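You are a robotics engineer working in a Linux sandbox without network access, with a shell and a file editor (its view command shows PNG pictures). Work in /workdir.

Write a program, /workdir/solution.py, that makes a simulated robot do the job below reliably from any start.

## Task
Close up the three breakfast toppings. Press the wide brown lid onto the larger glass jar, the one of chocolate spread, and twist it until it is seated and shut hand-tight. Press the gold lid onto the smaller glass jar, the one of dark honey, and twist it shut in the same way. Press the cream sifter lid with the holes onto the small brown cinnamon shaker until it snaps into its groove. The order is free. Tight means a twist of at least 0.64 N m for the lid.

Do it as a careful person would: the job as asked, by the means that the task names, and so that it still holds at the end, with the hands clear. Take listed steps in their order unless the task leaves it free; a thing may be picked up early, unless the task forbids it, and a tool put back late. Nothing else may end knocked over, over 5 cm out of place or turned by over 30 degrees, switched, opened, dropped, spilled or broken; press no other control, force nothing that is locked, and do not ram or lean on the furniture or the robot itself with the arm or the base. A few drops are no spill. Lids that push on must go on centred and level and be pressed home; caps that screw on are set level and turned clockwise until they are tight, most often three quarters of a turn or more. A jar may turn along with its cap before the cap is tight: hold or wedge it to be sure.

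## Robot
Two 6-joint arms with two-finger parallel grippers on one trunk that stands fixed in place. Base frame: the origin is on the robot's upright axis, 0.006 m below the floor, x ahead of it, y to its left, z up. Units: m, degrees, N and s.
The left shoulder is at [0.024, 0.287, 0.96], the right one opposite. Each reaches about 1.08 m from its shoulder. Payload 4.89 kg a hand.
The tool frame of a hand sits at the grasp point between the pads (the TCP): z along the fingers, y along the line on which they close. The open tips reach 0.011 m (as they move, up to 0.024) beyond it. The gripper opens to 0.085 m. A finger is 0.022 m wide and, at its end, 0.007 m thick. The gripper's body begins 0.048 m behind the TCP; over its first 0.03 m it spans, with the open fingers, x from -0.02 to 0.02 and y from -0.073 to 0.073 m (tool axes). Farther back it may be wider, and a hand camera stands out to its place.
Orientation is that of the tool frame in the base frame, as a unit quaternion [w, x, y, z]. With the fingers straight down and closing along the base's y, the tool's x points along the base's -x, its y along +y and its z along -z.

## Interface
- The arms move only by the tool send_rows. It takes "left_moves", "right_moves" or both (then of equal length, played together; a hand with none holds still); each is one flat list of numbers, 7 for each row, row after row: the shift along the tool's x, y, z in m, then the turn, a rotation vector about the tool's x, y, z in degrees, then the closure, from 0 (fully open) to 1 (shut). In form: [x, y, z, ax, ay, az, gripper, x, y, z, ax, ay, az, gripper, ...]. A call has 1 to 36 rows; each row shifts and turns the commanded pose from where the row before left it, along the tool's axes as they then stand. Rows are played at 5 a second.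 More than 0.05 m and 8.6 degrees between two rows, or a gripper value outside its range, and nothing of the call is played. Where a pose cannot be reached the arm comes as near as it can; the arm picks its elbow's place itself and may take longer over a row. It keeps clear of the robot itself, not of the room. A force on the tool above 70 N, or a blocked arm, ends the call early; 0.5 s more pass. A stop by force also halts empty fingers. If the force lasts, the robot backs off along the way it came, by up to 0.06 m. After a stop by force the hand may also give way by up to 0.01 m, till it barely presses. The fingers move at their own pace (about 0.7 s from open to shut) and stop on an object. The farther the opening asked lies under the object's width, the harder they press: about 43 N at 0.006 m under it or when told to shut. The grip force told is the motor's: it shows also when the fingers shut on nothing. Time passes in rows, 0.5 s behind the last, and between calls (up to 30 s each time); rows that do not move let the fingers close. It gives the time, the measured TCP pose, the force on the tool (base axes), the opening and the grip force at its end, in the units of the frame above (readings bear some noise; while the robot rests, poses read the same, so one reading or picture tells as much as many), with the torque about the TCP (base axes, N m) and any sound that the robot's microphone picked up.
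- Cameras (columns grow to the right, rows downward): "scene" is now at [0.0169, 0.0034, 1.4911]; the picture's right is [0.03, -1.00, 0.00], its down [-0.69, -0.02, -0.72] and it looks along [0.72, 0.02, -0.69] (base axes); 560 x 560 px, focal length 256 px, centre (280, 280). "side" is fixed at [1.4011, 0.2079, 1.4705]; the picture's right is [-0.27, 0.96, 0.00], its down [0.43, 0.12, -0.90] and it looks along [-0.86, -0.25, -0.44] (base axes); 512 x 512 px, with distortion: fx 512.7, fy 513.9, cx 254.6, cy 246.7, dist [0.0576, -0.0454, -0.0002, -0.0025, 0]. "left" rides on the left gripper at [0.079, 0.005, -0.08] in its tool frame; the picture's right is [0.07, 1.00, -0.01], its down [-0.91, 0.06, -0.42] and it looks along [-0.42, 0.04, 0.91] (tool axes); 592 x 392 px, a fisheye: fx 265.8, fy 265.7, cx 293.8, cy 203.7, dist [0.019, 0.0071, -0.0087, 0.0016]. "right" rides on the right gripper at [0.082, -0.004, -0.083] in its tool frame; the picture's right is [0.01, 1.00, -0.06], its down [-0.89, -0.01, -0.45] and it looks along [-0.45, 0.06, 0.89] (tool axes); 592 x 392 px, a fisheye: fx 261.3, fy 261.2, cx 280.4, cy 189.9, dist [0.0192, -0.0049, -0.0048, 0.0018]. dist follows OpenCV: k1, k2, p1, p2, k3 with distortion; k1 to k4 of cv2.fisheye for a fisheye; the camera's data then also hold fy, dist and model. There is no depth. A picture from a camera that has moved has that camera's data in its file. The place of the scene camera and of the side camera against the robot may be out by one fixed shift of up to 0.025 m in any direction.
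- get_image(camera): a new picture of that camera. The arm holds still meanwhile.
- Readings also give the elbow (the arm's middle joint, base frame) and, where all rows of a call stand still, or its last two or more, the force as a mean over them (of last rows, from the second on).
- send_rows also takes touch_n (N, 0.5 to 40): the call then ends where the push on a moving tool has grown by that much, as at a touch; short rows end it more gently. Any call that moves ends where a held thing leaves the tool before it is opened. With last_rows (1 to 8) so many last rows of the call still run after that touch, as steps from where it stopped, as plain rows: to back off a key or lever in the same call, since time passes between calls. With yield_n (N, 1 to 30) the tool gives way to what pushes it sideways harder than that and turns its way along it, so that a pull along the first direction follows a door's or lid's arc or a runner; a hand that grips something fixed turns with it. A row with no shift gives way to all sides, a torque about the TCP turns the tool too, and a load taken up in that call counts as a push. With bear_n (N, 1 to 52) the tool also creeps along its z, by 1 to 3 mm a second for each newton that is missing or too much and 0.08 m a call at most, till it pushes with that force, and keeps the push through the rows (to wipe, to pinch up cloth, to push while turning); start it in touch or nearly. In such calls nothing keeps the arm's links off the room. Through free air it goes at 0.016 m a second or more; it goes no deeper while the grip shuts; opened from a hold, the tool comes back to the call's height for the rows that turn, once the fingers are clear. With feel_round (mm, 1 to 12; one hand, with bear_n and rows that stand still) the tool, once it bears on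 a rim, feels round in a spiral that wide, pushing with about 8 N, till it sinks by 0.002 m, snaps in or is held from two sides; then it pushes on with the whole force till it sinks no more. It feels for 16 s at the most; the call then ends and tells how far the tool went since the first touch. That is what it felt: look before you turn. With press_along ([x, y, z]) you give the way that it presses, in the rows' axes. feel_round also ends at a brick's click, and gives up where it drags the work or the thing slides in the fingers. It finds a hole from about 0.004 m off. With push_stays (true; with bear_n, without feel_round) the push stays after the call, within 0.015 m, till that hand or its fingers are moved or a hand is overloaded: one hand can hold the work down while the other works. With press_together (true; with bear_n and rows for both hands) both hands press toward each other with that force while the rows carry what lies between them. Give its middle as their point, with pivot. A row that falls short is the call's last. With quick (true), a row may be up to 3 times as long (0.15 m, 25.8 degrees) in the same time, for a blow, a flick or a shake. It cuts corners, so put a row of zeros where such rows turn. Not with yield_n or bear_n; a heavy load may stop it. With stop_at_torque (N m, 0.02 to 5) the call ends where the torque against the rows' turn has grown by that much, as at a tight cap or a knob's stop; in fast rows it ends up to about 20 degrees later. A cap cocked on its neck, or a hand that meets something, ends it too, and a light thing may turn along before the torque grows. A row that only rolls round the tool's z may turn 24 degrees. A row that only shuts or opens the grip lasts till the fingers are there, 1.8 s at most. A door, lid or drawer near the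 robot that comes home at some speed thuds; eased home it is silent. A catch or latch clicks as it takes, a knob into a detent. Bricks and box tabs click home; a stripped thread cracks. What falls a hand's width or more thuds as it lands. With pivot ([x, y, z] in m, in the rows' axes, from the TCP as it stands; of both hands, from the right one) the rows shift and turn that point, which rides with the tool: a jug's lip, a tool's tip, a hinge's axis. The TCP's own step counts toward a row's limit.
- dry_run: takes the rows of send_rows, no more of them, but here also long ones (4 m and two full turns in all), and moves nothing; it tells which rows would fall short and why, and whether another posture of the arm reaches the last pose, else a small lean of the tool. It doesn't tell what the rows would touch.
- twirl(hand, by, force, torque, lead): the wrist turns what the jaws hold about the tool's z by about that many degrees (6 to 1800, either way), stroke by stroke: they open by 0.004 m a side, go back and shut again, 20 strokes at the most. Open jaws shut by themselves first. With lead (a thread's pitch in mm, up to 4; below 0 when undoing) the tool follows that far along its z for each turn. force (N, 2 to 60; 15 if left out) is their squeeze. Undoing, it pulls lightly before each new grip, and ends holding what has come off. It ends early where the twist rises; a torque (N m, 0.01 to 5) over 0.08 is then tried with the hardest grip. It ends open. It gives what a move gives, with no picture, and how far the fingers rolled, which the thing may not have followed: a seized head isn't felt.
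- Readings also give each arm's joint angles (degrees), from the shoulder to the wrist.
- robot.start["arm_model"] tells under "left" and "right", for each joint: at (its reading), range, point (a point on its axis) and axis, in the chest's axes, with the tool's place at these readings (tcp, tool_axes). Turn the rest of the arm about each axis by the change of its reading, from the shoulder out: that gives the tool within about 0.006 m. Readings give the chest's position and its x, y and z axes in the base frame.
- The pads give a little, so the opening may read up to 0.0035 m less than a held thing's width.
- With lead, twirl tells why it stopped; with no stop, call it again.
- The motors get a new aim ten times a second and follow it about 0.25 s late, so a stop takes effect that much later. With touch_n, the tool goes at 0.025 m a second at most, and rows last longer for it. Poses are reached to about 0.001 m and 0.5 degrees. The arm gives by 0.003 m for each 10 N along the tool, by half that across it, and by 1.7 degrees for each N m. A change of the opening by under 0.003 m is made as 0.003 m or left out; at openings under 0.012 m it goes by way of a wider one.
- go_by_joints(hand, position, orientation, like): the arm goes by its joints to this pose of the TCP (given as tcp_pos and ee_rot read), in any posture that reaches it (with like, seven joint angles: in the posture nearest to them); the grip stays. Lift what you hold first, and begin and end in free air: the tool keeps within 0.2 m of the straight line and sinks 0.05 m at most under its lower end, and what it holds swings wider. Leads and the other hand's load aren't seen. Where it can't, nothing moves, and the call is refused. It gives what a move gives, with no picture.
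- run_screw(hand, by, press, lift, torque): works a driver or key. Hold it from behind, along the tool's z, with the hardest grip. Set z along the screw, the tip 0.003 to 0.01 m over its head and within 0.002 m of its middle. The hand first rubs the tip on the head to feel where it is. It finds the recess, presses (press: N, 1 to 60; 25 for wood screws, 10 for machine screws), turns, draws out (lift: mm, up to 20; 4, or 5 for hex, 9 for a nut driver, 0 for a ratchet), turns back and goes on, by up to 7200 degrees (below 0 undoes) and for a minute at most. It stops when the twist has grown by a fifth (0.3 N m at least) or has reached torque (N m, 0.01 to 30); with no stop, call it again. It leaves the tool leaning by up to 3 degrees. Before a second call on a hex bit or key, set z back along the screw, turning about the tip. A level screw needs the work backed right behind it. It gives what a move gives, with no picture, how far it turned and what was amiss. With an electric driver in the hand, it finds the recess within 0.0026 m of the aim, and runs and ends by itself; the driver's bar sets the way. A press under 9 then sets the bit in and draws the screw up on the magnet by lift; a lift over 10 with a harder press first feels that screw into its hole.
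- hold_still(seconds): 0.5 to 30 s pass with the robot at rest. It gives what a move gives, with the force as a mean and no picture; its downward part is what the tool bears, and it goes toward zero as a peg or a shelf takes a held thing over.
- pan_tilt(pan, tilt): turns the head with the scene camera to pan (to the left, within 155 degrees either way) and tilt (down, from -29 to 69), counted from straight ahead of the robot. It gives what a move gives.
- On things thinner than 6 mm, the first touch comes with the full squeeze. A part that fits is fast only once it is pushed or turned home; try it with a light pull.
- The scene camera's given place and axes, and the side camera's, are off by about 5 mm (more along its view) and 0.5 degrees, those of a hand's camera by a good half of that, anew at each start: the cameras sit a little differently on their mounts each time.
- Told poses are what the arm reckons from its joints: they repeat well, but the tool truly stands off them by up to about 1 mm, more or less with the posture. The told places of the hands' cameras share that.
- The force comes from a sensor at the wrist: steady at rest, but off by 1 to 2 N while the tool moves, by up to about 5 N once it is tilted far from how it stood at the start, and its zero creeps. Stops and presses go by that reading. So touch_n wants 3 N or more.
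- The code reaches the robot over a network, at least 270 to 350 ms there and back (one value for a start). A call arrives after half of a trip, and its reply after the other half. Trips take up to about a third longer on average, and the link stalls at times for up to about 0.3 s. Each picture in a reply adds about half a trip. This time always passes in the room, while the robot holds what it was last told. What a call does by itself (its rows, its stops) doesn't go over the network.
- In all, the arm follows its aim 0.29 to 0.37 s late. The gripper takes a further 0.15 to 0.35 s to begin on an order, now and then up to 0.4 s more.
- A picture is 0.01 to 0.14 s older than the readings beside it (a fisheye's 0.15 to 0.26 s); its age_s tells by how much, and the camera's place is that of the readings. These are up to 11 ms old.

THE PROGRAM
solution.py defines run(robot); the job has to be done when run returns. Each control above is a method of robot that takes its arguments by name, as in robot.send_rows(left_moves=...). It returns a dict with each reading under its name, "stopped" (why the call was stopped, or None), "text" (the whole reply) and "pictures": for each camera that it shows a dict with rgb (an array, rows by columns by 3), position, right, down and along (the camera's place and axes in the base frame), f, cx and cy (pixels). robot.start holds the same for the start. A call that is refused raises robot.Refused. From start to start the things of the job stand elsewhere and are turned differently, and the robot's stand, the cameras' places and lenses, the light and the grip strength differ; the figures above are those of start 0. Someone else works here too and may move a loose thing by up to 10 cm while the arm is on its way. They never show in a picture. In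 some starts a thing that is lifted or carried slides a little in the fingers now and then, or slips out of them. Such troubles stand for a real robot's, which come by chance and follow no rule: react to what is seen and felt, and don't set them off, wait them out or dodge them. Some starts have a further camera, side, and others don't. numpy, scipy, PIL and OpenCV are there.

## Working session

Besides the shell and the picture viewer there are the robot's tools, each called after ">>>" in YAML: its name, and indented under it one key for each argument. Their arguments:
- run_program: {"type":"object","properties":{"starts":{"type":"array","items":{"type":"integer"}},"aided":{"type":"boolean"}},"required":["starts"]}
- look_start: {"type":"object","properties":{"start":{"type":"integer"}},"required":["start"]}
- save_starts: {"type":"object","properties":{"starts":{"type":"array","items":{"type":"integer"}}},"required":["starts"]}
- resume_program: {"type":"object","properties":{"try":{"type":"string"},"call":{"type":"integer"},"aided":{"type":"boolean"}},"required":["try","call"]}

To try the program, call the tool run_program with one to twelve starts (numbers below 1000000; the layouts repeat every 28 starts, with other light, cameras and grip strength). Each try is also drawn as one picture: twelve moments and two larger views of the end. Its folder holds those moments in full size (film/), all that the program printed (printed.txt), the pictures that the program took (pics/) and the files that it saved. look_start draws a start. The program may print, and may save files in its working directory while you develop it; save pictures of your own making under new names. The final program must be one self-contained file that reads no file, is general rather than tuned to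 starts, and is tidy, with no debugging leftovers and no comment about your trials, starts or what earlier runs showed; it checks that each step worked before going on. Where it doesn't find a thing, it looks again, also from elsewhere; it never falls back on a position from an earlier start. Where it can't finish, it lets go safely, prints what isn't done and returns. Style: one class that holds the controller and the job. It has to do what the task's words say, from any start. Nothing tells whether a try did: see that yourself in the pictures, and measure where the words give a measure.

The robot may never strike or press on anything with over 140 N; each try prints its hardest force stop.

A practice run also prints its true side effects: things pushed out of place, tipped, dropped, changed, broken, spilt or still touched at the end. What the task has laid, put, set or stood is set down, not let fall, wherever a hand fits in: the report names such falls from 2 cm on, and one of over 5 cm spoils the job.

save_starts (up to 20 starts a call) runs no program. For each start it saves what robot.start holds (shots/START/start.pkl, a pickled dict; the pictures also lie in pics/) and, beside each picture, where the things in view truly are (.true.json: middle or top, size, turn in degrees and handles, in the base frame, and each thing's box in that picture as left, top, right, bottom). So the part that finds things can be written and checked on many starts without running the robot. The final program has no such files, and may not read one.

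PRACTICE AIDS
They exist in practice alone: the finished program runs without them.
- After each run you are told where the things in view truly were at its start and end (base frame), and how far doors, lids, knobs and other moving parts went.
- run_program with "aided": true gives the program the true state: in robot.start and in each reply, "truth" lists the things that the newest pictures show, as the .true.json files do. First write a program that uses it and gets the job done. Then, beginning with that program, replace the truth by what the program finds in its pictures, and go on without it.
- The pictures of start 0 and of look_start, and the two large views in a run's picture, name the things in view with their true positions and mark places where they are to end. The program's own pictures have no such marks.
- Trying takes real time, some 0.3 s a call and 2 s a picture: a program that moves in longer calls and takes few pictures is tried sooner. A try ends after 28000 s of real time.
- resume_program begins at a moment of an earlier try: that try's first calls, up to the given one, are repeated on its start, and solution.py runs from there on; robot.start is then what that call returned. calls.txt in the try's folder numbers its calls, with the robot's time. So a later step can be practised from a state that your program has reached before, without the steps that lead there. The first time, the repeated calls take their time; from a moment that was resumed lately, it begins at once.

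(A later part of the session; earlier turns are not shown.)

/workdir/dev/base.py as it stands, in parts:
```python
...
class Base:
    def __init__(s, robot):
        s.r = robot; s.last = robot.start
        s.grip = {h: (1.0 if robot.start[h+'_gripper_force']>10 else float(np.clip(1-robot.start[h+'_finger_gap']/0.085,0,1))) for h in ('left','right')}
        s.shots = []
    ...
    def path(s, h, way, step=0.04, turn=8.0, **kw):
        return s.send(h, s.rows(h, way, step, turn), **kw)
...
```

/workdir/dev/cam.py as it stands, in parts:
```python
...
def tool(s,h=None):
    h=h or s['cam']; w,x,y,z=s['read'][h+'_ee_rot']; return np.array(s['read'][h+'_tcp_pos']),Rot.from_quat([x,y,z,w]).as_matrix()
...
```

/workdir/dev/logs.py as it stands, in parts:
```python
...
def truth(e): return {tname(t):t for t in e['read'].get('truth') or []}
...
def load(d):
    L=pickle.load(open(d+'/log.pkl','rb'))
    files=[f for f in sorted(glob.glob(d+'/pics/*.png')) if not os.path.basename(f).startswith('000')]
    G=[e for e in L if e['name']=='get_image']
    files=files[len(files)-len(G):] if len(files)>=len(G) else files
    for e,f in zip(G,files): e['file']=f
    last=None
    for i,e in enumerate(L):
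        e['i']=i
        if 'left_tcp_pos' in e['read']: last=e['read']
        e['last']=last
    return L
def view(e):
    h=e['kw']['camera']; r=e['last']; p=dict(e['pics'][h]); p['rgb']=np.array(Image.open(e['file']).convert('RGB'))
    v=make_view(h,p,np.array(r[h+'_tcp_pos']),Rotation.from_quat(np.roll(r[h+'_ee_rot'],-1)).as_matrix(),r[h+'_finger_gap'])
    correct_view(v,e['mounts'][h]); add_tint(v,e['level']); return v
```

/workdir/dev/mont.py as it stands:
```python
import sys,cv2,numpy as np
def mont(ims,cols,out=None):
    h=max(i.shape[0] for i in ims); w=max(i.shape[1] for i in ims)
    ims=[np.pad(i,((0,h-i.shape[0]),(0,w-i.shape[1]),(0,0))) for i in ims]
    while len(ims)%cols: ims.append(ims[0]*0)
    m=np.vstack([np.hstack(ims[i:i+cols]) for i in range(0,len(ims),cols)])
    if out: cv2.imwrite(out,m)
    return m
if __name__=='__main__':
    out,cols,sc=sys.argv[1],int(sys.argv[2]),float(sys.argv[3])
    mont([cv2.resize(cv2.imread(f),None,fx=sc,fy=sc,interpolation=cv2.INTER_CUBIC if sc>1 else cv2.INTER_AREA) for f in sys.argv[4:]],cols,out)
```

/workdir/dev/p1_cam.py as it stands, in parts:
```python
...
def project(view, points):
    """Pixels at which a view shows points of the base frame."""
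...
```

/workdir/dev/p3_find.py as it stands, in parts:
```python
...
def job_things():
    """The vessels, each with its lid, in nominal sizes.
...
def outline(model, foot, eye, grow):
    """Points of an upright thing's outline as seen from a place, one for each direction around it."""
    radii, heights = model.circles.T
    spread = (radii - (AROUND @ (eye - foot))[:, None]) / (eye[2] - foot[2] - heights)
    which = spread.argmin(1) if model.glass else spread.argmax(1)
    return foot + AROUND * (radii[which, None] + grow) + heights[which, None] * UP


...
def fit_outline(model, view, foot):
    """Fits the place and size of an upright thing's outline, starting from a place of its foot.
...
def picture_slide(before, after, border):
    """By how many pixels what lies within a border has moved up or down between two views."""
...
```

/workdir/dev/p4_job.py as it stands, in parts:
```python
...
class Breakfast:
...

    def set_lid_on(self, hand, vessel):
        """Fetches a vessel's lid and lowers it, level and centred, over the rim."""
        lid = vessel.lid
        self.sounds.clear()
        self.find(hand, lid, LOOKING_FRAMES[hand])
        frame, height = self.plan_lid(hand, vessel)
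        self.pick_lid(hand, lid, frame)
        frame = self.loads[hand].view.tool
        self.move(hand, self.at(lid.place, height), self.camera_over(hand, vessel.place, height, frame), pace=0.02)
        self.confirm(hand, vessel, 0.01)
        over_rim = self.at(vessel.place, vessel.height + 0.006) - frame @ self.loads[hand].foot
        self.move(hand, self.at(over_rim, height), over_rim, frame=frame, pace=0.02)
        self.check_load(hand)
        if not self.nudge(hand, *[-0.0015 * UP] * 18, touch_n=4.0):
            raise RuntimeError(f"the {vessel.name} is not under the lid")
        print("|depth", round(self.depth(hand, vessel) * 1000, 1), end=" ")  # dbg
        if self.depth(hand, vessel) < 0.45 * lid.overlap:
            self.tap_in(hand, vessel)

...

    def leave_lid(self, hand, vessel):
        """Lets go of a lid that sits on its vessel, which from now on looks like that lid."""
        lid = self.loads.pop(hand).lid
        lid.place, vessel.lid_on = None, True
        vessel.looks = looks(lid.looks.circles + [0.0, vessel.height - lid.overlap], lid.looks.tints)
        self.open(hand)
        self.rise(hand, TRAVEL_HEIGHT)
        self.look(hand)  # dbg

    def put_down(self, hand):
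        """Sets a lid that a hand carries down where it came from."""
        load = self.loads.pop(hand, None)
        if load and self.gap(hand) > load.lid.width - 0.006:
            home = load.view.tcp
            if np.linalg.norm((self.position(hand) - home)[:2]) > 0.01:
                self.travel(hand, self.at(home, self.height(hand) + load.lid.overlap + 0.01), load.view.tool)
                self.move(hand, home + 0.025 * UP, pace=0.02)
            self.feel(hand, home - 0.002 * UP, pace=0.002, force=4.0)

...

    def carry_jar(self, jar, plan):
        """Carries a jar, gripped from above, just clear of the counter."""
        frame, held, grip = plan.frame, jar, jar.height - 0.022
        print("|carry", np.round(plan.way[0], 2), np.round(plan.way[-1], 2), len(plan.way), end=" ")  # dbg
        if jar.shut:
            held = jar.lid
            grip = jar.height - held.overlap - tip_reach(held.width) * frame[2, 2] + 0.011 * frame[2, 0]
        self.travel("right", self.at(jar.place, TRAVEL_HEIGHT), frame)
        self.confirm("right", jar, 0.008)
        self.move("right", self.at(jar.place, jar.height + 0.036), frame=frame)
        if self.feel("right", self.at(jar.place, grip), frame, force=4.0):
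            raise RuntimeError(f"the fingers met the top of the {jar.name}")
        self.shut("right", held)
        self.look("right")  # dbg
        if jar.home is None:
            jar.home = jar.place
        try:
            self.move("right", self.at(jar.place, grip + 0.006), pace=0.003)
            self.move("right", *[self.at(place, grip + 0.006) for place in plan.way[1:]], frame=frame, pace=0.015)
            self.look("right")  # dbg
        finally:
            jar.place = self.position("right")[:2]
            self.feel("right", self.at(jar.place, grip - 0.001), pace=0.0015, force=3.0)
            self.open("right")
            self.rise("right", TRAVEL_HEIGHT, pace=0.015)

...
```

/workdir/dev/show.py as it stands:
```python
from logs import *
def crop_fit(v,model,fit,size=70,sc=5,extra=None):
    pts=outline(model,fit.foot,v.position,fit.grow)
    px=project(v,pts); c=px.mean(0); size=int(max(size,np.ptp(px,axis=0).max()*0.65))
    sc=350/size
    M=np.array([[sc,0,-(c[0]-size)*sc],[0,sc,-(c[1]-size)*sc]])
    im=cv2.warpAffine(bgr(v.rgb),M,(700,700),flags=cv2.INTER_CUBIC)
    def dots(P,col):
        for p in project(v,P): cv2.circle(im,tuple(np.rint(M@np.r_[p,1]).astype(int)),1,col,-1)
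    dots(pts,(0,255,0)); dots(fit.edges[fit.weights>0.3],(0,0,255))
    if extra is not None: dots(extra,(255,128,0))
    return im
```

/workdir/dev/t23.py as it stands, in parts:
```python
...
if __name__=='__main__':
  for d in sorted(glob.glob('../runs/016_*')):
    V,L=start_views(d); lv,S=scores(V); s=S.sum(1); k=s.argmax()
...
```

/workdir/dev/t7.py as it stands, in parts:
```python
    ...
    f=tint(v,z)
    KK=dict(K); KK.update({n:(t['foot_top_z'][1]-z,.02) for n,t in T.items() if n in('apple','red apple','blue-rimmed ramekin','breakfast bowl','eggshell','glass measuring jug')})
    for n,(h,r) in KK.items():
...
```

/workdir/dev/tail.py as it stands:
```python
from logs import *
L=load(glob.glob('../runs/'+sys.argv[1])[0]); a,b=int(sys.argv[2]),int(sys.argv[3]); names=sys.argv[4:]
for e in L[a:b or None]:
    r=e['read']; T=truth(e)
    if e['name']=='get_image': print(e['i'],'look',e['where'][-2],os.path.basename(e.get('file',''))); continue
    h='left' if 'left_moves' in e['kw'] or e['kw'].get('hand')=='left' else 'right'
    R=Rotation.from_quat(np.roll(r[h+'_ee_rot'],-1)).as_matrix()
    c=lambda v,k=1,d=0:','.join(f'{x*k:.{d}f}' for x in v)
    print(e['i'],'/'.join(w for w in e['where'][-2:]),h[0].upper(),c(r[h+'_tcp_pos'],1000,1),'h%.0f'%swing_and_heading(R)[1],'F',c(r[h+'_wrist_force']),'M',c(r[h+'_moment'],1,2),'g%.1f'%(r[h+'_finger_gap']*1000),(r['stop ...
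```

View /tmp/a.png

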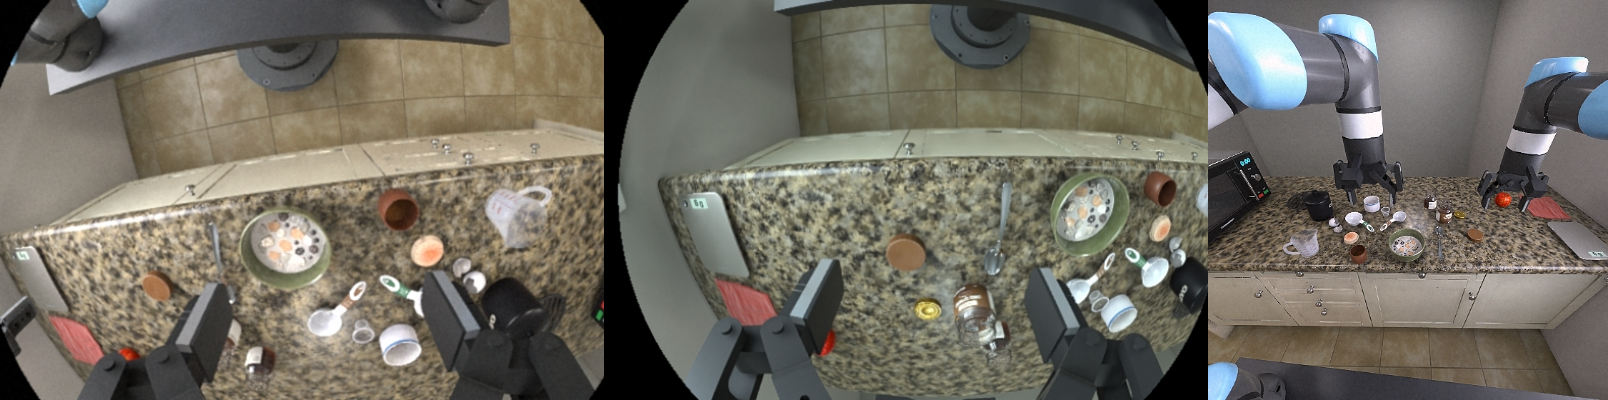

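```bash
cd /workdir/dev; cat > moved.py <<'E'
from logs import *
for d in sorted(glob.glob('../runs/'+sys.argv[1])):
    L=load(d); last={}; thr=float(sys.argv[2]) if len(sys.argv)>2 else 0.003
    print(d)
    for e in L:
        for n,t in truth(e).items():
            if n=='eggshell': continue
            if n in last:
                dd=np.linalg.norm(np.subtract(t['centre'],last[n][1]['centre']))
                w=e['where']
                if dd>thr and not ('carry_jar' in w and n in('choc','honey','brown','gold')) and not (n in('sifter','brown','gold') and ({'set_lid_on','put_down','tighten','leave_lid'}&set(w))):
                    print('  ',last[n][0],e['i'],'/'.join(w[-3:]),n,round(dd*1000),t['centre'],t.get('tilt'))
            last[n]=(e['i'],t)
E
python moved.py '016_*'
```

```text
../runs/016_start10
   67 68 pick_lid/shut/stay half-cup measure 5 [0.597, 0.314, 0.929] 4
   69 70 close_shaker/set_lid_on/move half-cup measure 125 [0.508, 0.294, 1.014] 24
   71 72 close_shaker/set_lid_on/move shaker 7 [0.462, 0.269, 0.937] 12
   71 72 close_shaker/set_lid_on/move half-cup measure 91 [0.477, 0.223, 0.967] 20
   74 75 release_jar/open/stay shaker 12 [0.454, 0.274, 0.932] 0
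   74 75 release_jar/open/stay half-cup measure 50 [0.502, 0.232, 0.925] 7
../runs/016_start11
   95 96 attempt/close_jar/stay brown 10 [0.722, 0.011, 1.009] 0
../runs/016_start12
   176 177 let_go/open/stay gold 8 [0.702, -0.223, 0.921] 0
   201 202 let_go/open/stay gold 3 [0.704, -0.223, 0.921] 0
   225 226 attempt/close_jar/stay gold 5 [0.717, -0.111, 1.009] 0
../runs/016_start14
   79 80 attempt/close_jar/stay brown 10 [0.756, -0.183, 1.015] 0
../runs/016_start15
../runs/016_start16
../runs/016_start17
../runs/016_start2
   22 23 look_round/travel/move honey 4 [0.853, -0.042, 0.958] 0
   26 27 rest/travel/move choc 10 [0.732, -0.117, 0.965] 0
../runs/016_start3
   98 99 hold_jar/shut/stay choc 3 [0.448, -0.24, 0.964] 0
   98 99 hold_jar/shut/stay brown 3 [0.448, -0.24, 1.016] 0
../runs/016_start5
   84 85 attempt/close_jar/stay brown 10 [0.735, -0.177, 1.02] 0
   179 180 attempt/close_jar/stay gold 4 [0.63, -0.377, 1.009] 0
../runs/016_start8
   166 167 set_lid_on/pick_lid/move choc 204 [0.95, 0.038, 0.948] 90
../runs/016_start9
```

```bash
cd /workdir/dev; python tail.py '016_start8' 156 172 choc gold honey; python - <<'E'
from logs import *
L=load('../runs/016_start8')
G=[e for e in L[156:172] if e['name']=='get_image']
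a=[cv2.imread(e['file']) for e in G][:6]; a+=[a[0]*0]*(6-len(a))
cv2.imwrite('/tmp/a.png',np.vstack([np.hstack(a[:3]),np.hstack(a[3:])]))
print(G[-1]['places'])
E
```

```text
156 carry_jar/move R 755.7,83.8,986.8 h160 F 1,0,-4 M -0.09,0.04,-0.03 g69.5   choc:810,-110,964 y104 t0 gold:756,-167,916 y7 t0 honey:755,84,961 y101 t0
157 carry_jar/move R 684.5,-96.5,988.9 h160 F 1,1,-4 M -0.09,0.10,-0.05 g69.5   choc:810,-110,964 y104 t0 gold:756,-167,916 y7 t0 honey:684,-96,963 y101 t0
158 look carry_jar 193_right.png
159 carry_jar/feel R 684.5,-96.7,982.6 h160 F 0,0,-3 M -0.07,0.01,0.00 g69.5   choc:810,-110,964 y104 t0 gold:756,-167,916 y7 t0 honey:684,-96,957 y101 t0
160 open/stay R 684.5,-96.7,982.6 h160 F 1,0,-0 M -0.08,0.03,-0.02 g85.3   choc:810,-110,964 y104 t0 gold:756,-167,916 y7 t0 honey:684,-96,957 y102 t0
161 rise/move R 684.3,-96.9,1068.8 h160 F 1,1,-1 M -0.13,0.06,-0.08 g85.3   choc:810,-110,964 y104 t0 gold:756,-167,916 y7 t0 honey:684,-96,957 y102 t0
162 travel/move R 715.7,-227.8,1068.5 h-106 F 0,-0,-0 M 0.04,0.03,0.00 g85.3   choc:810,-110,964 y104 t0 gold:756,-167,916 y7 t0 honey:684,-96,957 y102 t0
163 travel/move R 717.3,-234.8,1068.4 h-120 F -0,-0,0 M 0.04,-0.01,0.00 g85.3   choc:810,-110,964 y104 t0 gold:756,-167,916 y7 t0 honey:684,-96,957 y102 t0
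164 look close_look 200_right.png
165 travel/move R 756.1,-167.2,1068.1 h-50 F -0,-0,-0 M 0.06,-0.07,0.01 g85.3   choc:810,-110,964 y104 t0 gold:756,-167,916 y7 t0 honey:684,-96,957 y102 t0
166 look confirm 202_right.png
167 pick_lid/move R 756.3,-167.9,957.5 h-50 F 0,-0,-0 M 0.07,0.02,0.00 g85.3   choc:950,38,948 y141 t90 gold:756,-167,916 y7 t0 honey:684,-96,957 y102 t0
168 look confirm 204_right.png
169 pick_lid/feel R 756.1,-166.8,931.0 h-50 F 0,-1,-0 M 0.09,0.00,0.01 g85.3   choc:950,38,948 y141 t90 gold:756,-167,916 y7 t0 honey:684,-96,957 y102 t0
170 shut/stay R 756.1,-166.8,931.2 h-50 F 0,-1,0 M 0.12,0.01,0.02 g59.2   choc:950,38,948 y141 t90 gold:756,-167,916 y7 t0 honey:684,-96,957 y102 t0
171 look pick_lid 208_right.png
{'sifter lid': None, 'brown lid': None, 'gold lid': array([ 0.7561, -0.1674]), 'cinnamon shaker': array([0.4391, 0.248 ]), 'chocolate-spread jar': array([ 0.8106, -0.1089]), 'honey jar': array([ 0.6845, -0.0965])}
```

View /tmp/a.png

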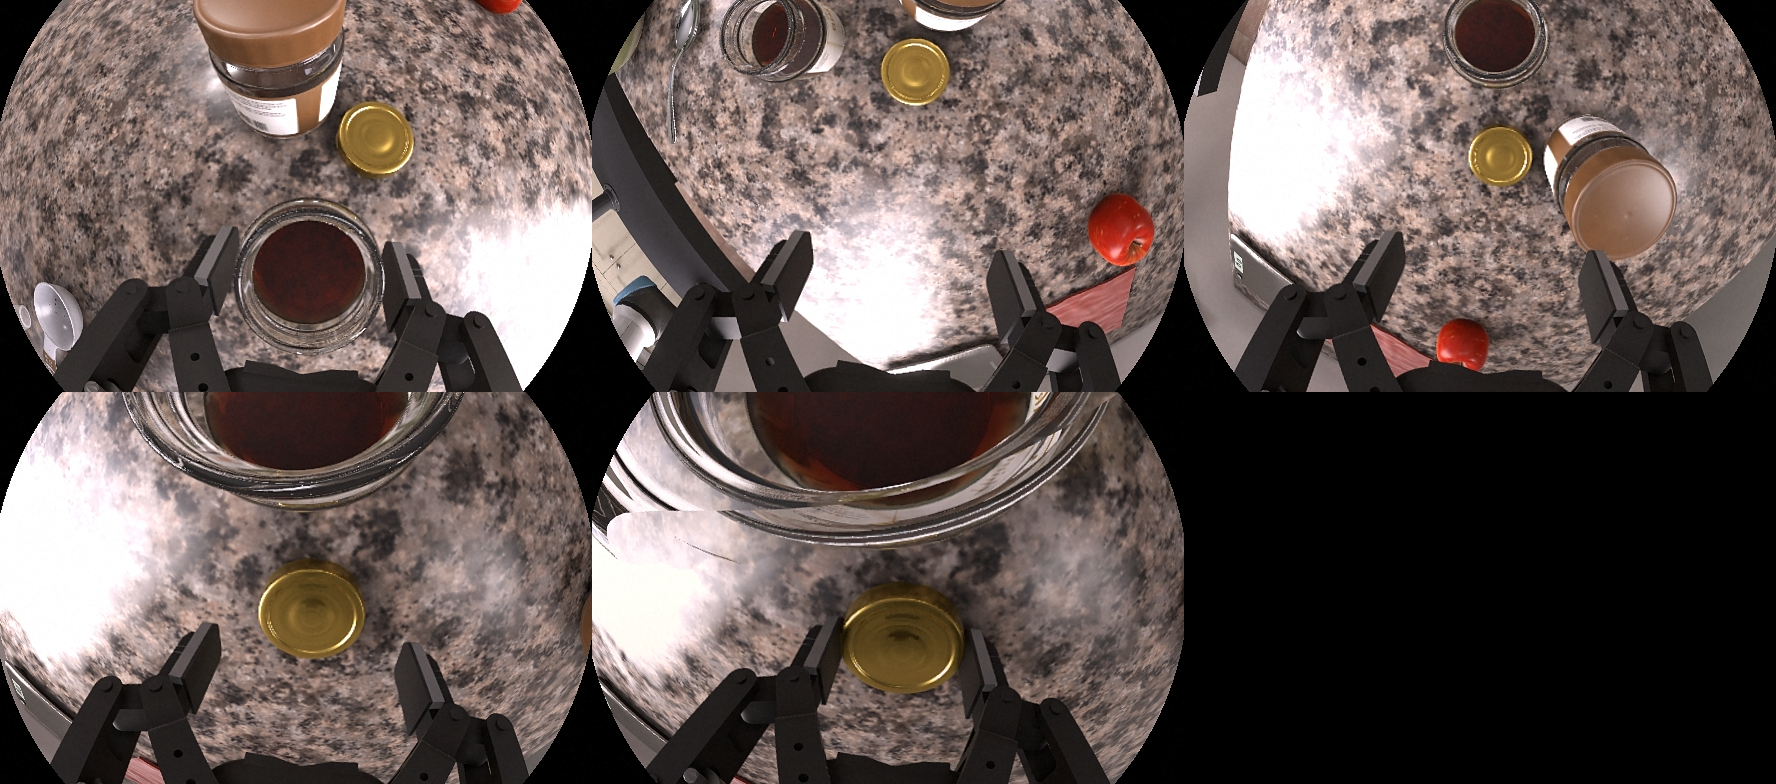

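```bash
cd /workdir/dev; python tail.py '016_start10' 42 76 sifter | grep -v ' R '; cat > pics.py <<'E'
from logs import *
L=load(glob.glob('../runs/'+sys.argv[1])[0])
G=[e for e in L[int(sys.argv[2]):int(sys.argv[3])] if e['name']=='get_image' and (len(sys.argv)<5 or e['where'][-2] in sys.argv[4:])]
a=[cv2.putText(cv2.imread(e['file']),f"{e['i']} {e['where'][-2]}",(5,20),0,0.6,(0,255,255),2) for e in G][:12]; a+=[a[0]*0]*(-len(a)%3)
cv2.imwrite('/tmp/a.png',np.vstack([np.hstack(a[i:i+3]) for i in range(0,len(a),3)]))
E
python pics.py 016_start10 42 76
```

```text
42 pick_lid/feel L 546.2,413.6,934.2 h70 F -0,1,0 M -0.08,-0.04,0.03 g85.3   sifter:545,413,916 y7 t0
43 shut/stay L 546.1,413.5,934.1 h70 F -1,0,-0 M 0.00,-0.08,0.04 g60.8   sifter:546,413,916 y7 t0
44 look pick_lid 058_left.png
45 set_lid_on/move L 490.7,341.1,988.7 h70 F -0,1,-1 M -0.07,0.00,0.00 g60.8   sifter:490,340,971 y7 t0
46 look confirm 061_left.png
47 set_lid_on/move L 458.2,272.6,986.4 h70 F -0,0,-0 M -0.01,0.00,0.02 g59.8   sifter:458,271,965 y7 t0
48 look check_load 063_left.png
50 rise/move L 458.3,272.5,1000.8 h70 F -1,0,-0 M -0.03,-0.12,0.00 g59.8   sifter:458,271,980 y7 t0
51 travel/move L 545.7,413.6,1001.3 h70 F -0,-0,-0 M 0.04,-0.04,-0.01 g9.7 stopped in row 6 (left hand):   sifter:578,365,916 y14 t0
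52 open/stay L 545.6,413.6,1001.1 h70 F 0,-0,-0 M 0.07,0.01,-0.01 g85.0   sifter:578,365,916 y14 t0
54 rise/move L 545.8,413.5,1068.0 h70 F -0,0,-0 M -0.04,-0.01,0.00 g85.0   sifter:578,365,916 y14 t0
55 travel/move L 549.1,399.8,1207.9 h0 F -0,0,-1 M -0.06,-0.02,0.00 g85.0   sifter:578,365,916 y14 t0
57 travel/move L 490.8,342.2,1066.9 h70 F -0,0,-0 M -0.02,-0.02,0.01 g85.0   sifter:578,365,916 y14 t0
58 look close_look 076_left.png
59 travel/move L 578.6,482.0,1068.1 h70 F -1,-0,0 M 0.05,-0.06,0.00 g85.0   sifter:578,365,916 y14 t0
60 look close_look 078_left.png
61 travel/move L 610.9,436.5,1067.9 h70 F -1,1,0 M -0.09,-0.09,0.01 g85.0   sifter:578,365,916 y14 t0
62 look close_look 081_left.png
63 travel/move L 578.0,366.8,1067.5 h60 F 0,0,-1 M -0.05,0.03,-0.01 g85.0   sifter:578,365,916 y14 t0
64 look confirm 083_left.png
65 pick_lid/move L 578.7,368.8,957.6 h60 F -0,0,0 M -0.02,-0.04,0.01 g85.0   sifter:578,365,916 y14 t0
66 look confirm 086_left.png
67 pick_lid/feel L 578.2,366.4,934.0 h60 F -1,-0,0 M 0.04,-0.12,0.01 g85.0   sifter:578,365,916 y14 t0
68 shut/stay L 578.9,367.2,939.4 h61 F -2,3,12 M -0.12,-0.34,0.06 g63.7   sifter:576,367,918 y12 t3
69 look pick_lid 090_left.png
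70 set_lid_on/move L 504.4,333.6,1063.3 h60 F -0,0,-0 M 0.03,0.00,0.00 g5.8   sifter:586,362,916 y11 t0
71 look confirm 092_left.png
72 set_lid_on/move L 462.0,269.3,1000.6 h61 F 1,-1,20 M -0.43,-0.47,-0.06 g9.7   sifter:586,362,916 y11 t0
73 look check_load 095_left.png
75 open/stay L 462.5,269.4,1001.9 h61 F -1,-0,0 M 0.02,-0.08,0.01 g85.0   sifter:586,362,916 y11 t0
```

View /tmp/a.png

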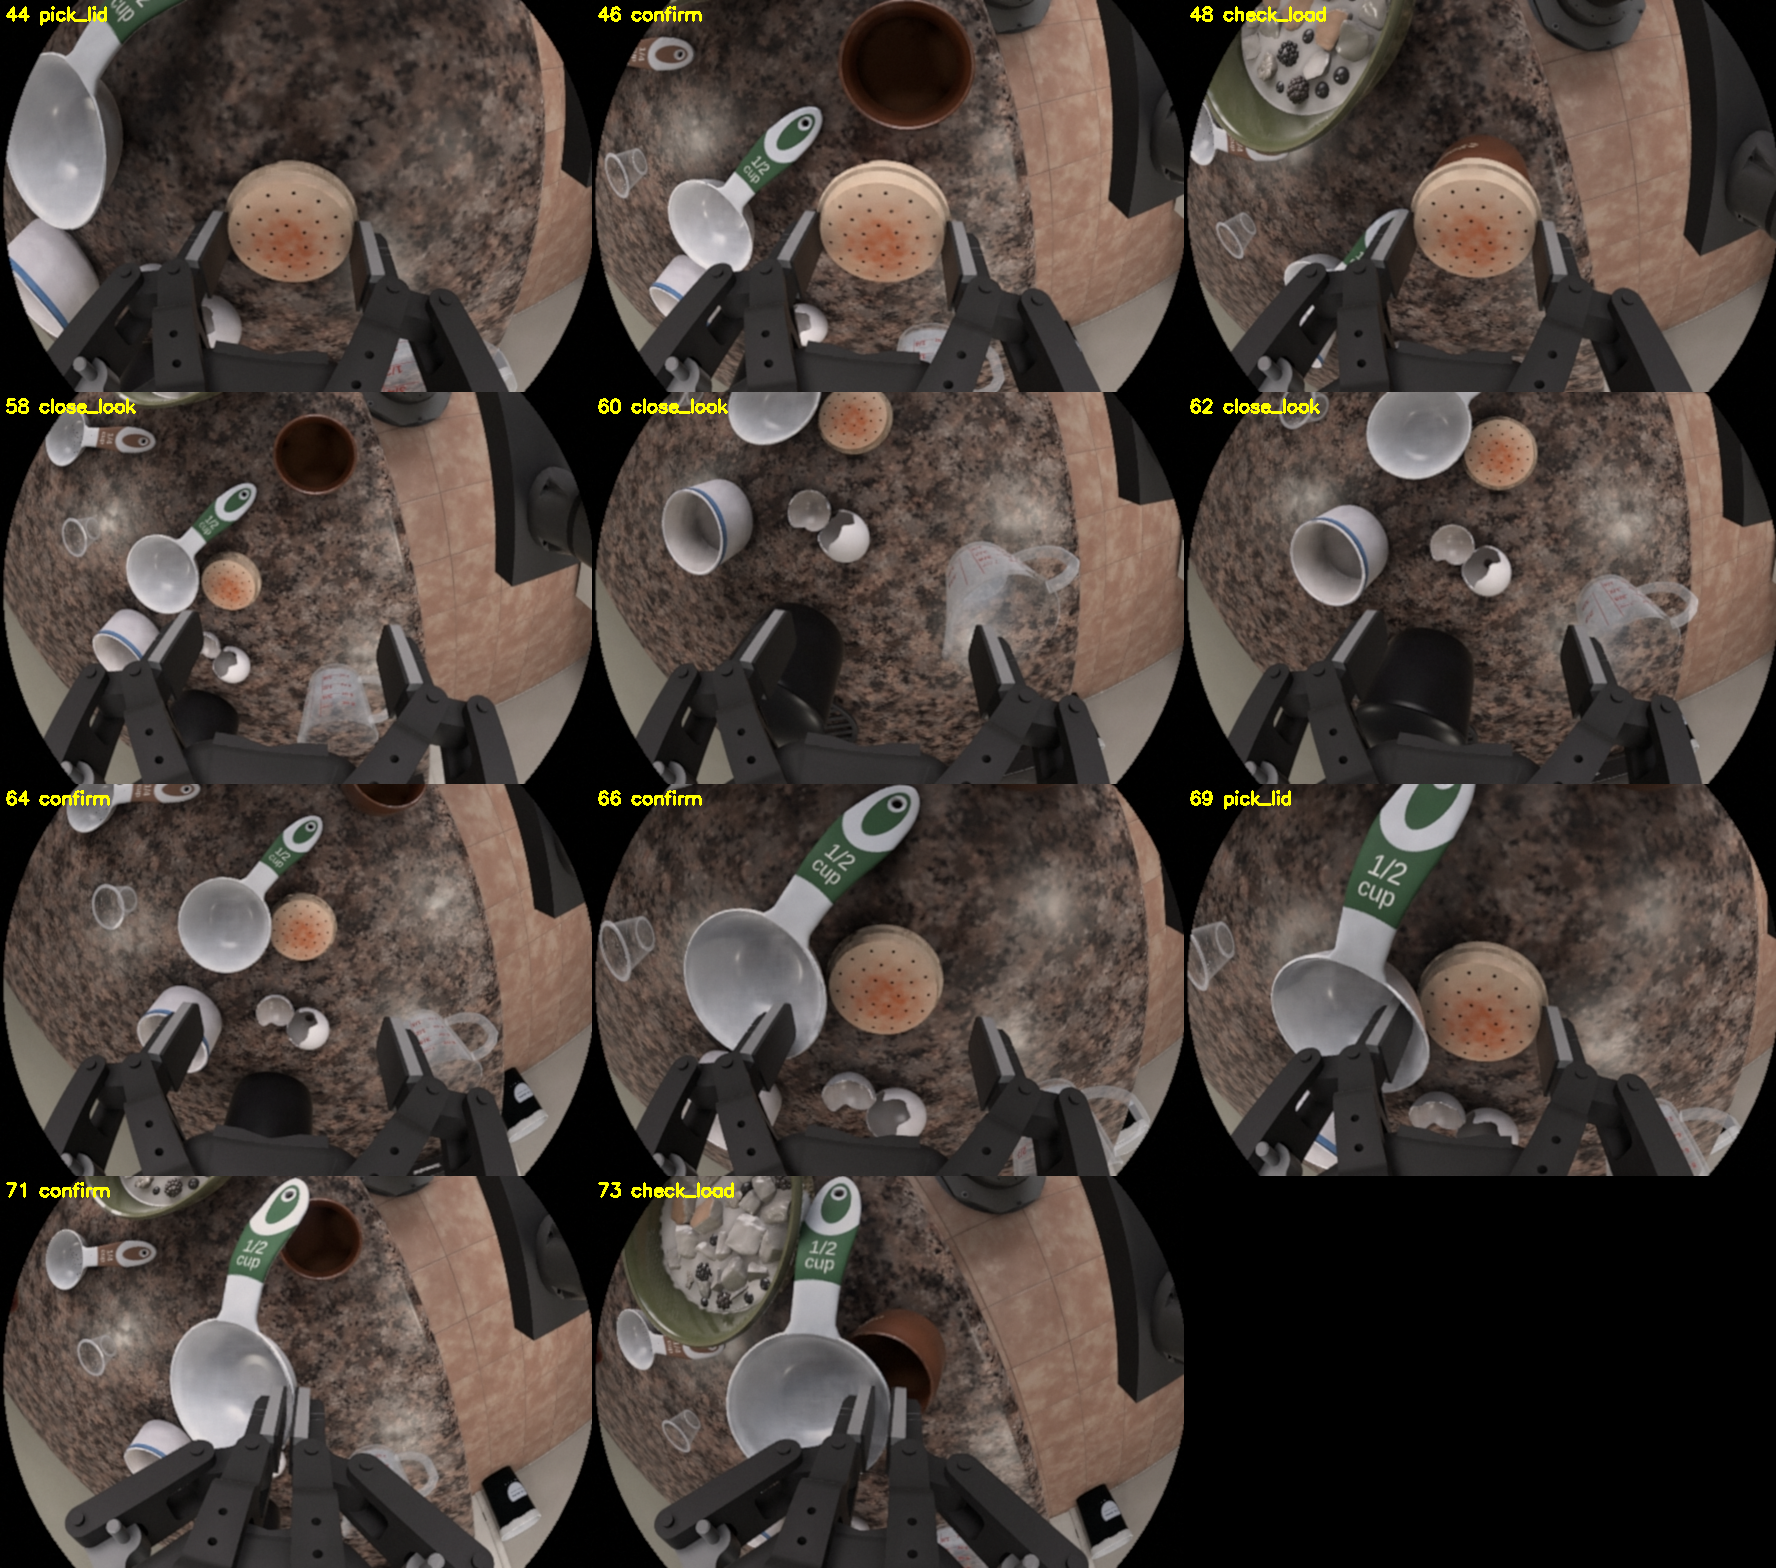

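```bash
cd /workdir/dev; cat > t24.py <<'E'
from state import *
ims=[]
T=dict((t.name,t) for v in job_things() for t in (v,v.lid))
for d in sorted(sum([glob.glob('../runs/'+g) for g in sys.argv[1:]],[])):
    L=load(d); pk=None
    for e in L:
        if e['name']!='get_image': continue
        if e['where'][-2]=='pick_lid': pk=e
        elif pk and ('check_load' in e['where']):
            h=e['kw']['camera']; a,b=view(pk),view(e)
            ta,tb=truth(pk),truth(e)
            n=min([k for k in ('sifter','brown','gold') if k in ta],key=lambda k:np.linalg.norm(ta[k]['centre']-a.tcp)); lid=T[n+' lid']
            f=fit_outline(lid.looks,a,np.r_[a.tcp[:2],e['level']]); border=project(a,outline(lid.looks,f.foot,a.position,0.001))
            s=picture_slide(a,b,border)
            if n not in tb: continue
            dl=b.tool.T@(tb[n]['centre']-b.tcp)-a.tool.T@(ta[n]['centre']-a.tcp)
            if np.abs(s).max()>1 or np.abs(dl).max()>0.0015 or tb[n]['tilt']>1:
                print(d[8:],e['i'],n,s,(dl*1000).round(1),tb[n]['tilt'],a.gap,b.gap)
                ims.append(np.vstack([cv2.resize(bgr(v.rgb[120:320,190:390]),None,fx=1.5,fy=1.5) for v in (a,b)]))
cv2.imwrite('/tmp/a.png',np.hstack(ims[:7]))
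E
python t24.py '015*' '016*'
```

```text
015_start0 50 sifter 3 [-0.2  0.1  1.1] 0 0.0601 0.0591
015_start13 48 sifter 0 [ 0.7 -0.4  1.5] 0 0.0597 0.0597
015_start13 206 brown 2 [ 0.6 -0.  -1.9] 0 0.0729 0.0721
016_start10 48 sifter 5 [ 1.1 -0.3  3.3] 0 0.0608 0.0598
016_start10 73 sifter 20 [-143.3  -61.4   66.2] 0 0.0637 0.0097
016_start12 172 gold 10 [-0.3 -0.5 -5.9] 1 0.0589 0.0589
016_start12 197 gold 8 [-0.2 -0.4 -4.5] 0 0.0589 0.0589
016_start16 167 gold 4 [ 0.1 -0.7 -3.5] 0 0.0597 0.0597
```

View /tmp/a.png

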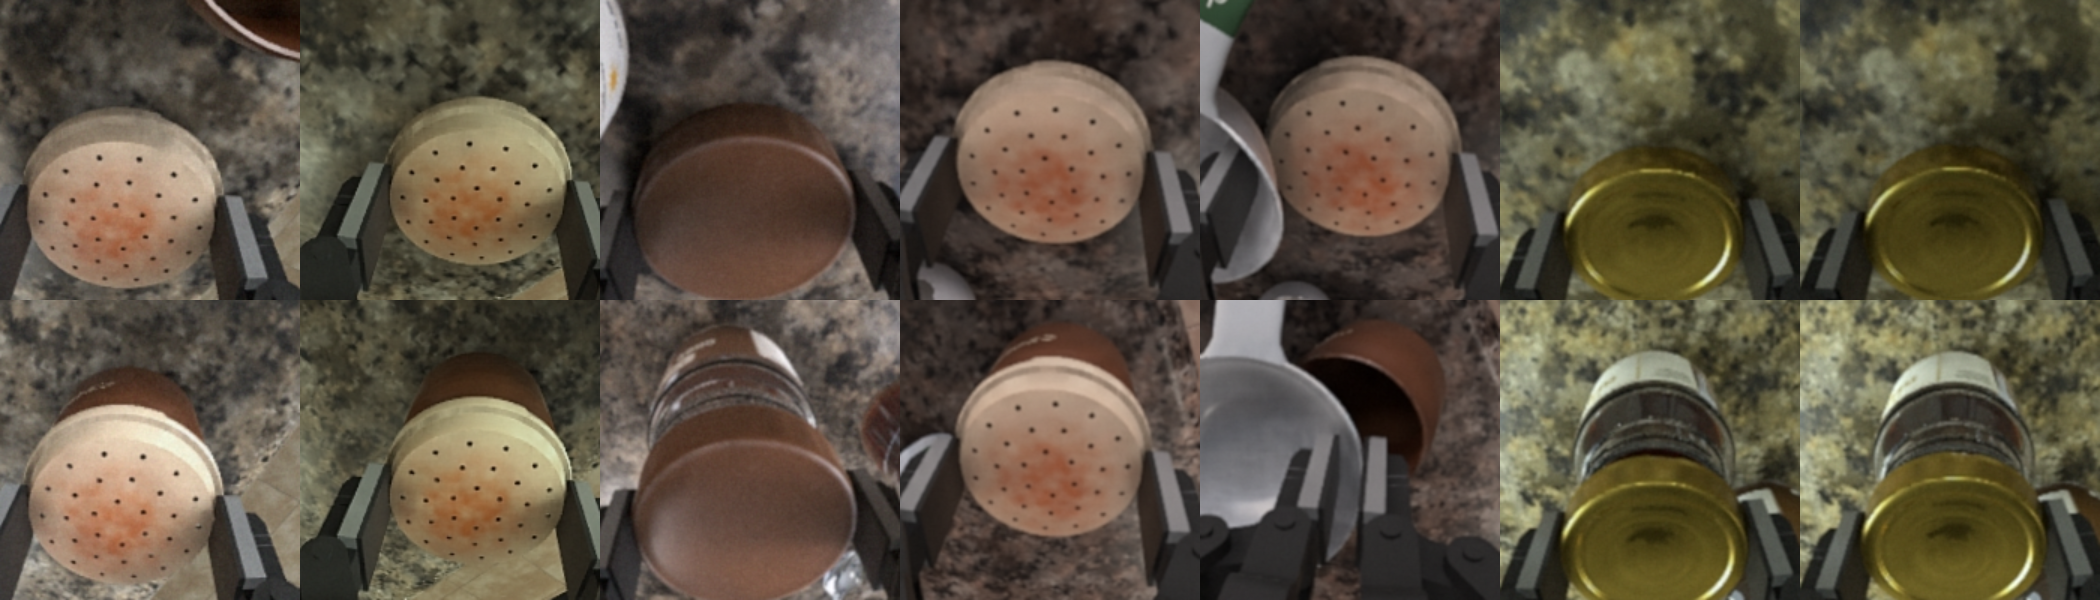

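```bash
cd /workdir/dev; cat > t25.py <<'E'
from logs import *
name=sys.argv[1]; h='left' if name=='sifter' else 'right'
for d in sorted(sum([glob.glob('../runs/'+g) for g in sys.argv[2:]],[])):
    if not os.path.exists(d+'/log.pkl'): continue
    L=load(d); out=None
    for e in L:
        r=e['read']; w=e['where']
        if e['name']=='get_image' or name not in truth(e): continue
        dz=r[h+'_tcp_pos'][2]-truth(e)[name]['centre'][2]
        if 'pick_lid' in w and 'shut' in w and h+'_moves' in e['kw'] and np.linalg.norm(np.subtract(r[h+'_tcp_pos'],truth(e)[name]['centre']))<0.04: out=[]; t0=r['time']; F=r[h+'_gripper_force']
        if out is not None:
            out.append('%.0fs:%.1f/%.1f'%(r['time']-t0,r[h+'_finger_gap']*1000,dz*1000))
            if len(out)>3 or 'open' in w: print(d[8:],F,*out); out=None
E
python t25.py sifter '01[1-6]*'; python t25.py gold '01[56]*'
```

```text
012_start30 61.7 0s:59.5/18.8 3s:59.5/18.4 5s:59.5/18.1 8s:59.5/18.5
012_start33 57.1 0s:60.5/19.0 3s:60.5/19.3 5s:60.5/19.0 8s:60.5/18.6
014_start1 79.5 0s:60.4/18.7 2s:60.4/19.1 4s:60.4/19.1 8s:60.4/19.5
014_start4 90.8 0s:60.4/19.4 3s:60.4/19.7 5s:60.4/19.4 8s:60.4/19.4
014_start4 92.3 0s:60.0/19.9 2s:60.0/19.8 4s:60.0/19.2 8s:60.0/19.3
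014_start6 78.0 0s:60.4/18.5 2s:60.4/18.4 5s:60.4/18.6 8s:60.4/19.0
015_start0 42.7 0s:60.1/19.0 3s:59.1/20.4 5s:59.1/20.1 7s:59.1/20.1
015_start0 42.3 0s:58.7/19.8 3s:0.0/73.0 4s:0.0/73.2
015_start0 42.2 0s:59.7/19.2 3s:59.7/18.8 5s:59.7/18.8 8s:59.7/18.7
015_start1 78.5 0s:60.4/19.7 3s:60.4/19.5 5s:60.4/19.5 8s:60.4/19.7
015_start13 37.0 0s:59.7/19.0 3s:59.7/19.1 6s:59.7/19.5 9s:59.7/19.5
015_start7 89.4 0s:60.8/18.6 3s:60.8/17.9 6s:60.8/18.0 9s:60.8/18.2
016_start10 42.5 0s:60.8/18.1 3s:60.8/17.7 6s:59.8/21.4 8s:59.8/21.4
016_start10 43.0 0s:63.7/21.4 4s:5.8/147.3 8s:9.7/84.6 9s:9.7/84.1
016_start10 42.8 0s:60.5/19.0 5s:60.5/18.3 9s:60.5/18.7 12s:60.5/19.4
016_start11 79.8 0s:60.0/18.5 3s:60.0/19.2 6s:60.0/18.3 8s:60.0/18.8
016_start12 67.3 0s:59.6/21.4 3s:59.6/21.5 6s:59.6/21.4 9s:59.6/21.7
016_start14 44.9 0s:60.4/18.6 3s:60.4/19.1 6s:60.4/18.7 9s:60.4/19.4
016_start15 43.6 0s:60.4/18.6 3s:60.4/18.1 6s:60.4/18.6 9s:60.4/19.0
016_start16 46.9 0s:59.7/18.0 4s:59.7/18.4 6s:59.7/17.8 9s:59.7/18.5
016_start17 58.5 0s:59.7/19.7 3s:59.7/19.5 6s:59.7/19.2 8s:59.7/19.0
016_start3 48.9 0s:60.5/18.8 3s:60.5/18.7 5s:60.5/18.6 8s:60.5/19.3
016_start5 44.0 0s:59.8/19.7 3s:59.8/19.3 6s:59.8/19.1 9s:59.8/20.1
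016_start8 93.5 0s:60.5/19.8 3s:60.5/19.4 6s:60.5/19.3 9s:60.5/19.1
016_start9 54.4 0s:59.7/20.0 3s:59.7/19.9 6s:59.7/19.7 10s:59.7/19.2
015_start0 42.4 0s:58.7/15.6 5s:58.7/15.6 8s:58.7/15.7 12s:58.7/16.1
015_start1 78.9 0s:59.2/14.9 5s:59.2/15.3 8s:59.2/15.4 10s:59.2/15.7
015_start13 38.2 0s:59.1/15.8 4s:59.1/15.5 6s:59.1/15.9 10s:59.1/15.2
015_start7 88.4 0s:59.3/15.5 4s:59.3/15.6 7s:59.3/15.5 10s:59.3/15.7
016_start10 42.8 0s:58.7/14.5 4s:58.7/14.7 8s:58.7/14.5 11s:58.7/14.9
016_start11 81.3 0s:58.9/15.6 5s:58.9/15.5 7s:58.9/15.8 11s:58.9/15.0
016_start12 66.1 0s:58.9/16.6 4s:58.9/11.2 7s:58.9/10.7 9s:58.9/10.6
016_start12 65.8 0s:58.9/17.3 4s:58.9/12.7 7s:58.9/12.8 9s:58.9/12.9
016_start12 66.7 0s:58.9/16.5 4s:58.9/17.0 7s:58.9/16.9 10s:58.9/16.5
016_start14 44.2 0s:58.3/15.2 4s:58.3/14.6 7s:58.3/15.4 10s:58.3/14.7
016_start15 43.1 0s:58.4/14.8 5s:58.4/15.0 8s:58.4/15.6 12s:58.4/15.4
016_start16 47.3 0s:59.7/15.5 5s:59.7/12.5 8s:59.7/12.0 10s:59.7/12.2
016_start16 47.4 0s:59.1/15.4 5s:59.1/14.5 8s:59.1/14.6 12s:59.1/14.7
016_start17 57.5 0s:59.2/16.4 4s:59.2/16.9 6s:59.2/16.9 8s:59.2/17.0
016_start17 58.0 0s:58.3/16.1 4s:58.3/16.2 7s:58.3/16.5 11s:58.3/16.8
016_start3 48.6 0s:59.3/15.1 4s:59.3/16.0 6s:59.3/15.0 10s:59.3/15.3
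016_start5 43.6 0s:58.8/15.7 4s:58.8/16.5 7s:58.8/15.9 10s:58.8/16.1
016_start8 94.9 0s:59.2/15.2 4s:59.2/15.3 7s:59.2/15.1 10s:59.2/15.8
016_start9 53.4 0s:58.9/14.9 4s:58.9/15.8 7s:58.9/15.7 11s:58.9/15.4
```

```bash
cd /workdir/dev; cat > t26.py <<'E'
from logs import *
for d in sorted(sum([glob.glob('../runs/'+g) for g in sys.argv[1:]],[])):
    L=load(d); T={}
    S=[e for e in L if 'survey' in e['where']]
    for e in S: T.update(truth(e))
    z0=np.mean([T[n]['centre'][2]-h for n,h in (('shaker',.023),('choc',.0548),('honey',.0478),('sifter',.0072),('brown',.0098),('gold',.0068)) if n in T])
    t=[e for e in S if 'touch_counter' in e['where'] and e['where'][-1] in('feel','stay')]
    if not t: continue
    G=[e for e in L if e['name']=='get_image']
    print(d[8:],'cam %.1f'%(1000*([e for e in G if 'survey' in e['where']][-1]['level']-z0)),'final %.1f'%(1000*(G[-1]['level']-z0)),[('%.1f'%(1000*(e['read']['right_tcp_pos'][2]-z0)),e['read']['right_wrist_force'][2]) for e in t],(t[0]['read']['stopped'] or '')[30:110])
E
python t26.py '01[456]*'; python tail.py 016_start17 165 185 honey gold | grep -A3 -B3 confirm | tail -12
```

```text
014_start0 cam -0.1 final -0.6 [('10.4', 0.8)] : the force on the tool changed by as much as was asked; the commanded pose now 
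014_start1 cam 0.5 final -0.1 [('10.9', 1.3)] : the force on the tool changed by as much as was asked; the commanded pose now 
014_start4 cam -0.9 final -0.5 [('10.5', 1.1)] : the force on the tool changed by as much as was asked; the commanded pose now 
014_start6 cam -1.3 final -0.3 [('10.7', 1.3)] : the force on the tool changed by as much as was asked; the commanded pose now 
015_start0 cam -0.4 final -0.5 [('10.5', 1.2)] : the force on the tool changed by as much as was asked; the commanded pose now 
015_start1 cam 0.7 final -0.2 [('10.8', 1.3)] : the force on the tool changed by as much as was asked; the commanded pose now 
015_start13 cam 0.2 final -0.1 [('10.9', 1.7)] : the force on the tool changed by as much as was asked; the commanded pose now 
015_start7 cam -1.1 final -0.8 [('10.2', 0.9)] : the force on the tool changed by as much as was asked; the commanded pose now 
016_start10 cam -1.8 final -1.5 [('9.5', 0.8)] : the force on the tool changed by as much as was asked; the commanded pose now 
016_start11 cam -0.0 final -0.3 [('10.7', 1.7)] : the force on the tool changed by as much as was asked; the commanded pose now 
016_start12 cam 0.8 final 0.5 [('11.5', 0.5)] : the force on the tool changed by as much as was asked; the commanded pose now 
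016_start14 cam -0.3 final -0.3 [('10.7', 0.4)] : the force on the tool changed by as much as was asked; the commanded pose now 
016_start15 cam 0.2 final -0.9 [('10.1', 1.5)] : the force on the tool changed by as much as was asked; the commanded pose now 
016_start16 cam -1.2 final -1.0 [('10.0', 1.3)] : the force on the tool changed by as much as was asked; the commanded pose now 
016_start17 cam 0.3 final -0.1 [('10.9', 1.3)] : the force on the tool changed by as much as was asked; the commanded pose now 
016_start3 cam 0.7 final -0.4 [('10.6', 0.8)] : the force on the tool changed by as much as was asked; the commanded pose now 
016_start5 cam -0.6 final -0.4 [('10.6', 1.6)] : the force on the tool changed by as much as was asked; the commanded pose now 
016_start8 cam -0.8 final -0.3 [('10.7', 1.0)] : the force on the tool changed by as much as was asked; the commanded pose now 
016_start9 cam -1.4 final -0.7 [('10.3', 1.6)] : the force on the tool changed by as much as was asked; the commanded pose now 
168 travel/move R 771.1,-279.4,1074.1 h-60 F 0,-0,0 M 0.02,0.00,0.03 g85.3   honey:653,-201,962 y30 t0 gold:771,-279,921 y9 t0
169 look confirm 206_right.png
170 pick_lid/move R 772.6,-279.5,963.1 h-60 F 0,-0,-0 M 0.06,0.01,0.01 g85.3   honey:653,-201,962 y30 t0 gold:771,-279,921 y9 t0
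171 look confirm 208_right.png
172 pick_lid/feel R 771.6,-279.8,937.2 h-60 F 0,0,0 M -0.01,0.03,0.03 g85.3   honey:653,-201,962 y30 t0 gold:771,-279,921 y9 t0
173 shut/stay R 771.6,-279.8,937.4 h-60 F 0,-1,3 M -0.02,0.08,0.05 g59.2   honey:653,-201,962 y30 t0 gold:771,-279,921 y9 t0
174 look pick_lid 212_right.png
175 set_lid_on/move R 688.6,-265.4,1039.9 h-60 F 1,0,-0 M 0.02,0.06,0.01 g59.2   honey:653,-201,962 y30 t0 gold:688,-265,1023 y9 t0
176 look confirm 214_right.png
177 rise/move R 688.3,-265.6,1059.9 h-60 F 0,0,-0 M -0.01,0.04,-0.01 g59.2   honey:653,-201,962 y30 t0 gold:688,-265,1043 y9 t0
178 travel/move R 771.6,-279.6,1060.0 h-60 F 0,-0,-0 M 0.03,0.02,0.02 g59.2   honey:653,-201,962 y30 t0 gold:771,-279,1043 y9 t1
179 put_down/move R 771.7,-279.7,962.4 h-60 F 0,0,0 M -0.01,0.01,0.03 g59.2   honey:653,-201,962 y30 t0 gold:772,-279,946 y9 t1
```

```bash
cd /workdir/dev; python tail.py 016_start17 152 168 honey; python pics.py 016_start17 150 178
```

```text
152 travel/move R 883.1,-80.1,1074.1 h175 F 1,-0,-0 M 0.07,0.05,0.00 g85.3   honey:883,-79,962 y41 t0
153 look confirm 188_right.png
154 carry_jar/move R 882.6,-79.7,1046.2 h175 F 2,-1,0 M 0.14,0.14,0.02 g85.3   honey:883,-79,962 y41 t0
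155 carry_jar/feel R 883.6,-78.9,987.1 h175 F 2,-0,-0 M 0.13,0.14,0.02 g85.3   honey:883,-79,962 y41 t0
156 shut/stay R 883.6,-78.8,987.5 h175 F 2,-1,0 M 0.09,0.04,0.05 g67.6   honey:883,-78,962 y41 t0
157 look carry_jar 193_right.png
158 carry_jar/move R 883.4,-80.4,993.0 h175 F 2,-0,-5 M 0.10,0.17,-0.02 g67.6   honey:883,-80,967 y41 t0
159 carry_jar/move R 652.6,-138.8,998.2 h175 F 2,1,4 M -0.04,0.07,0.01 g63.2   honey:662,-139,962 y30 t0
160 carry_jar/move R 643.4,-199.4,998.2 h175 F 3,0,5 M 0.01,0.06,0.01 g63.2   honey:653,-200,962 y30 t0
161 look carry_jar 197_right.png
162 carry_jar/feel R 643.0,-199.6,998.2 h175 F 1,-1,0 M 0.12,0.12,0.03 g63.2 stopped in row 3 (right hand):  honey:653,-200,962 y30 t0
163 open/stay R 643.3,-200.8,998.3 h175 F 1,-1,-0 M 0.13,0.14,0.01 g85.3   honey:653,-201,962 y30 t0
164 rise/move R 643.5,-200.6,1073.7 h175 F 1,-0,-1 M 0.10,0.08,0.00 g85.3   honey:653,-201,962 y30 t0
165 travel/move R 734.7,-345.0,1074.1 h-105 F 0,0,-0 M -0.04,0.04,0.01 g85.3   honey:653,-201,962 y30 t0
166 travel/move R 740.1,-352.5,1074.1 h-120 F -0,1,0 M -0.09,-0.03,0.02 g85.3   honey:653,-201,962 y30 t0
167 look close_look 204_right.png
```

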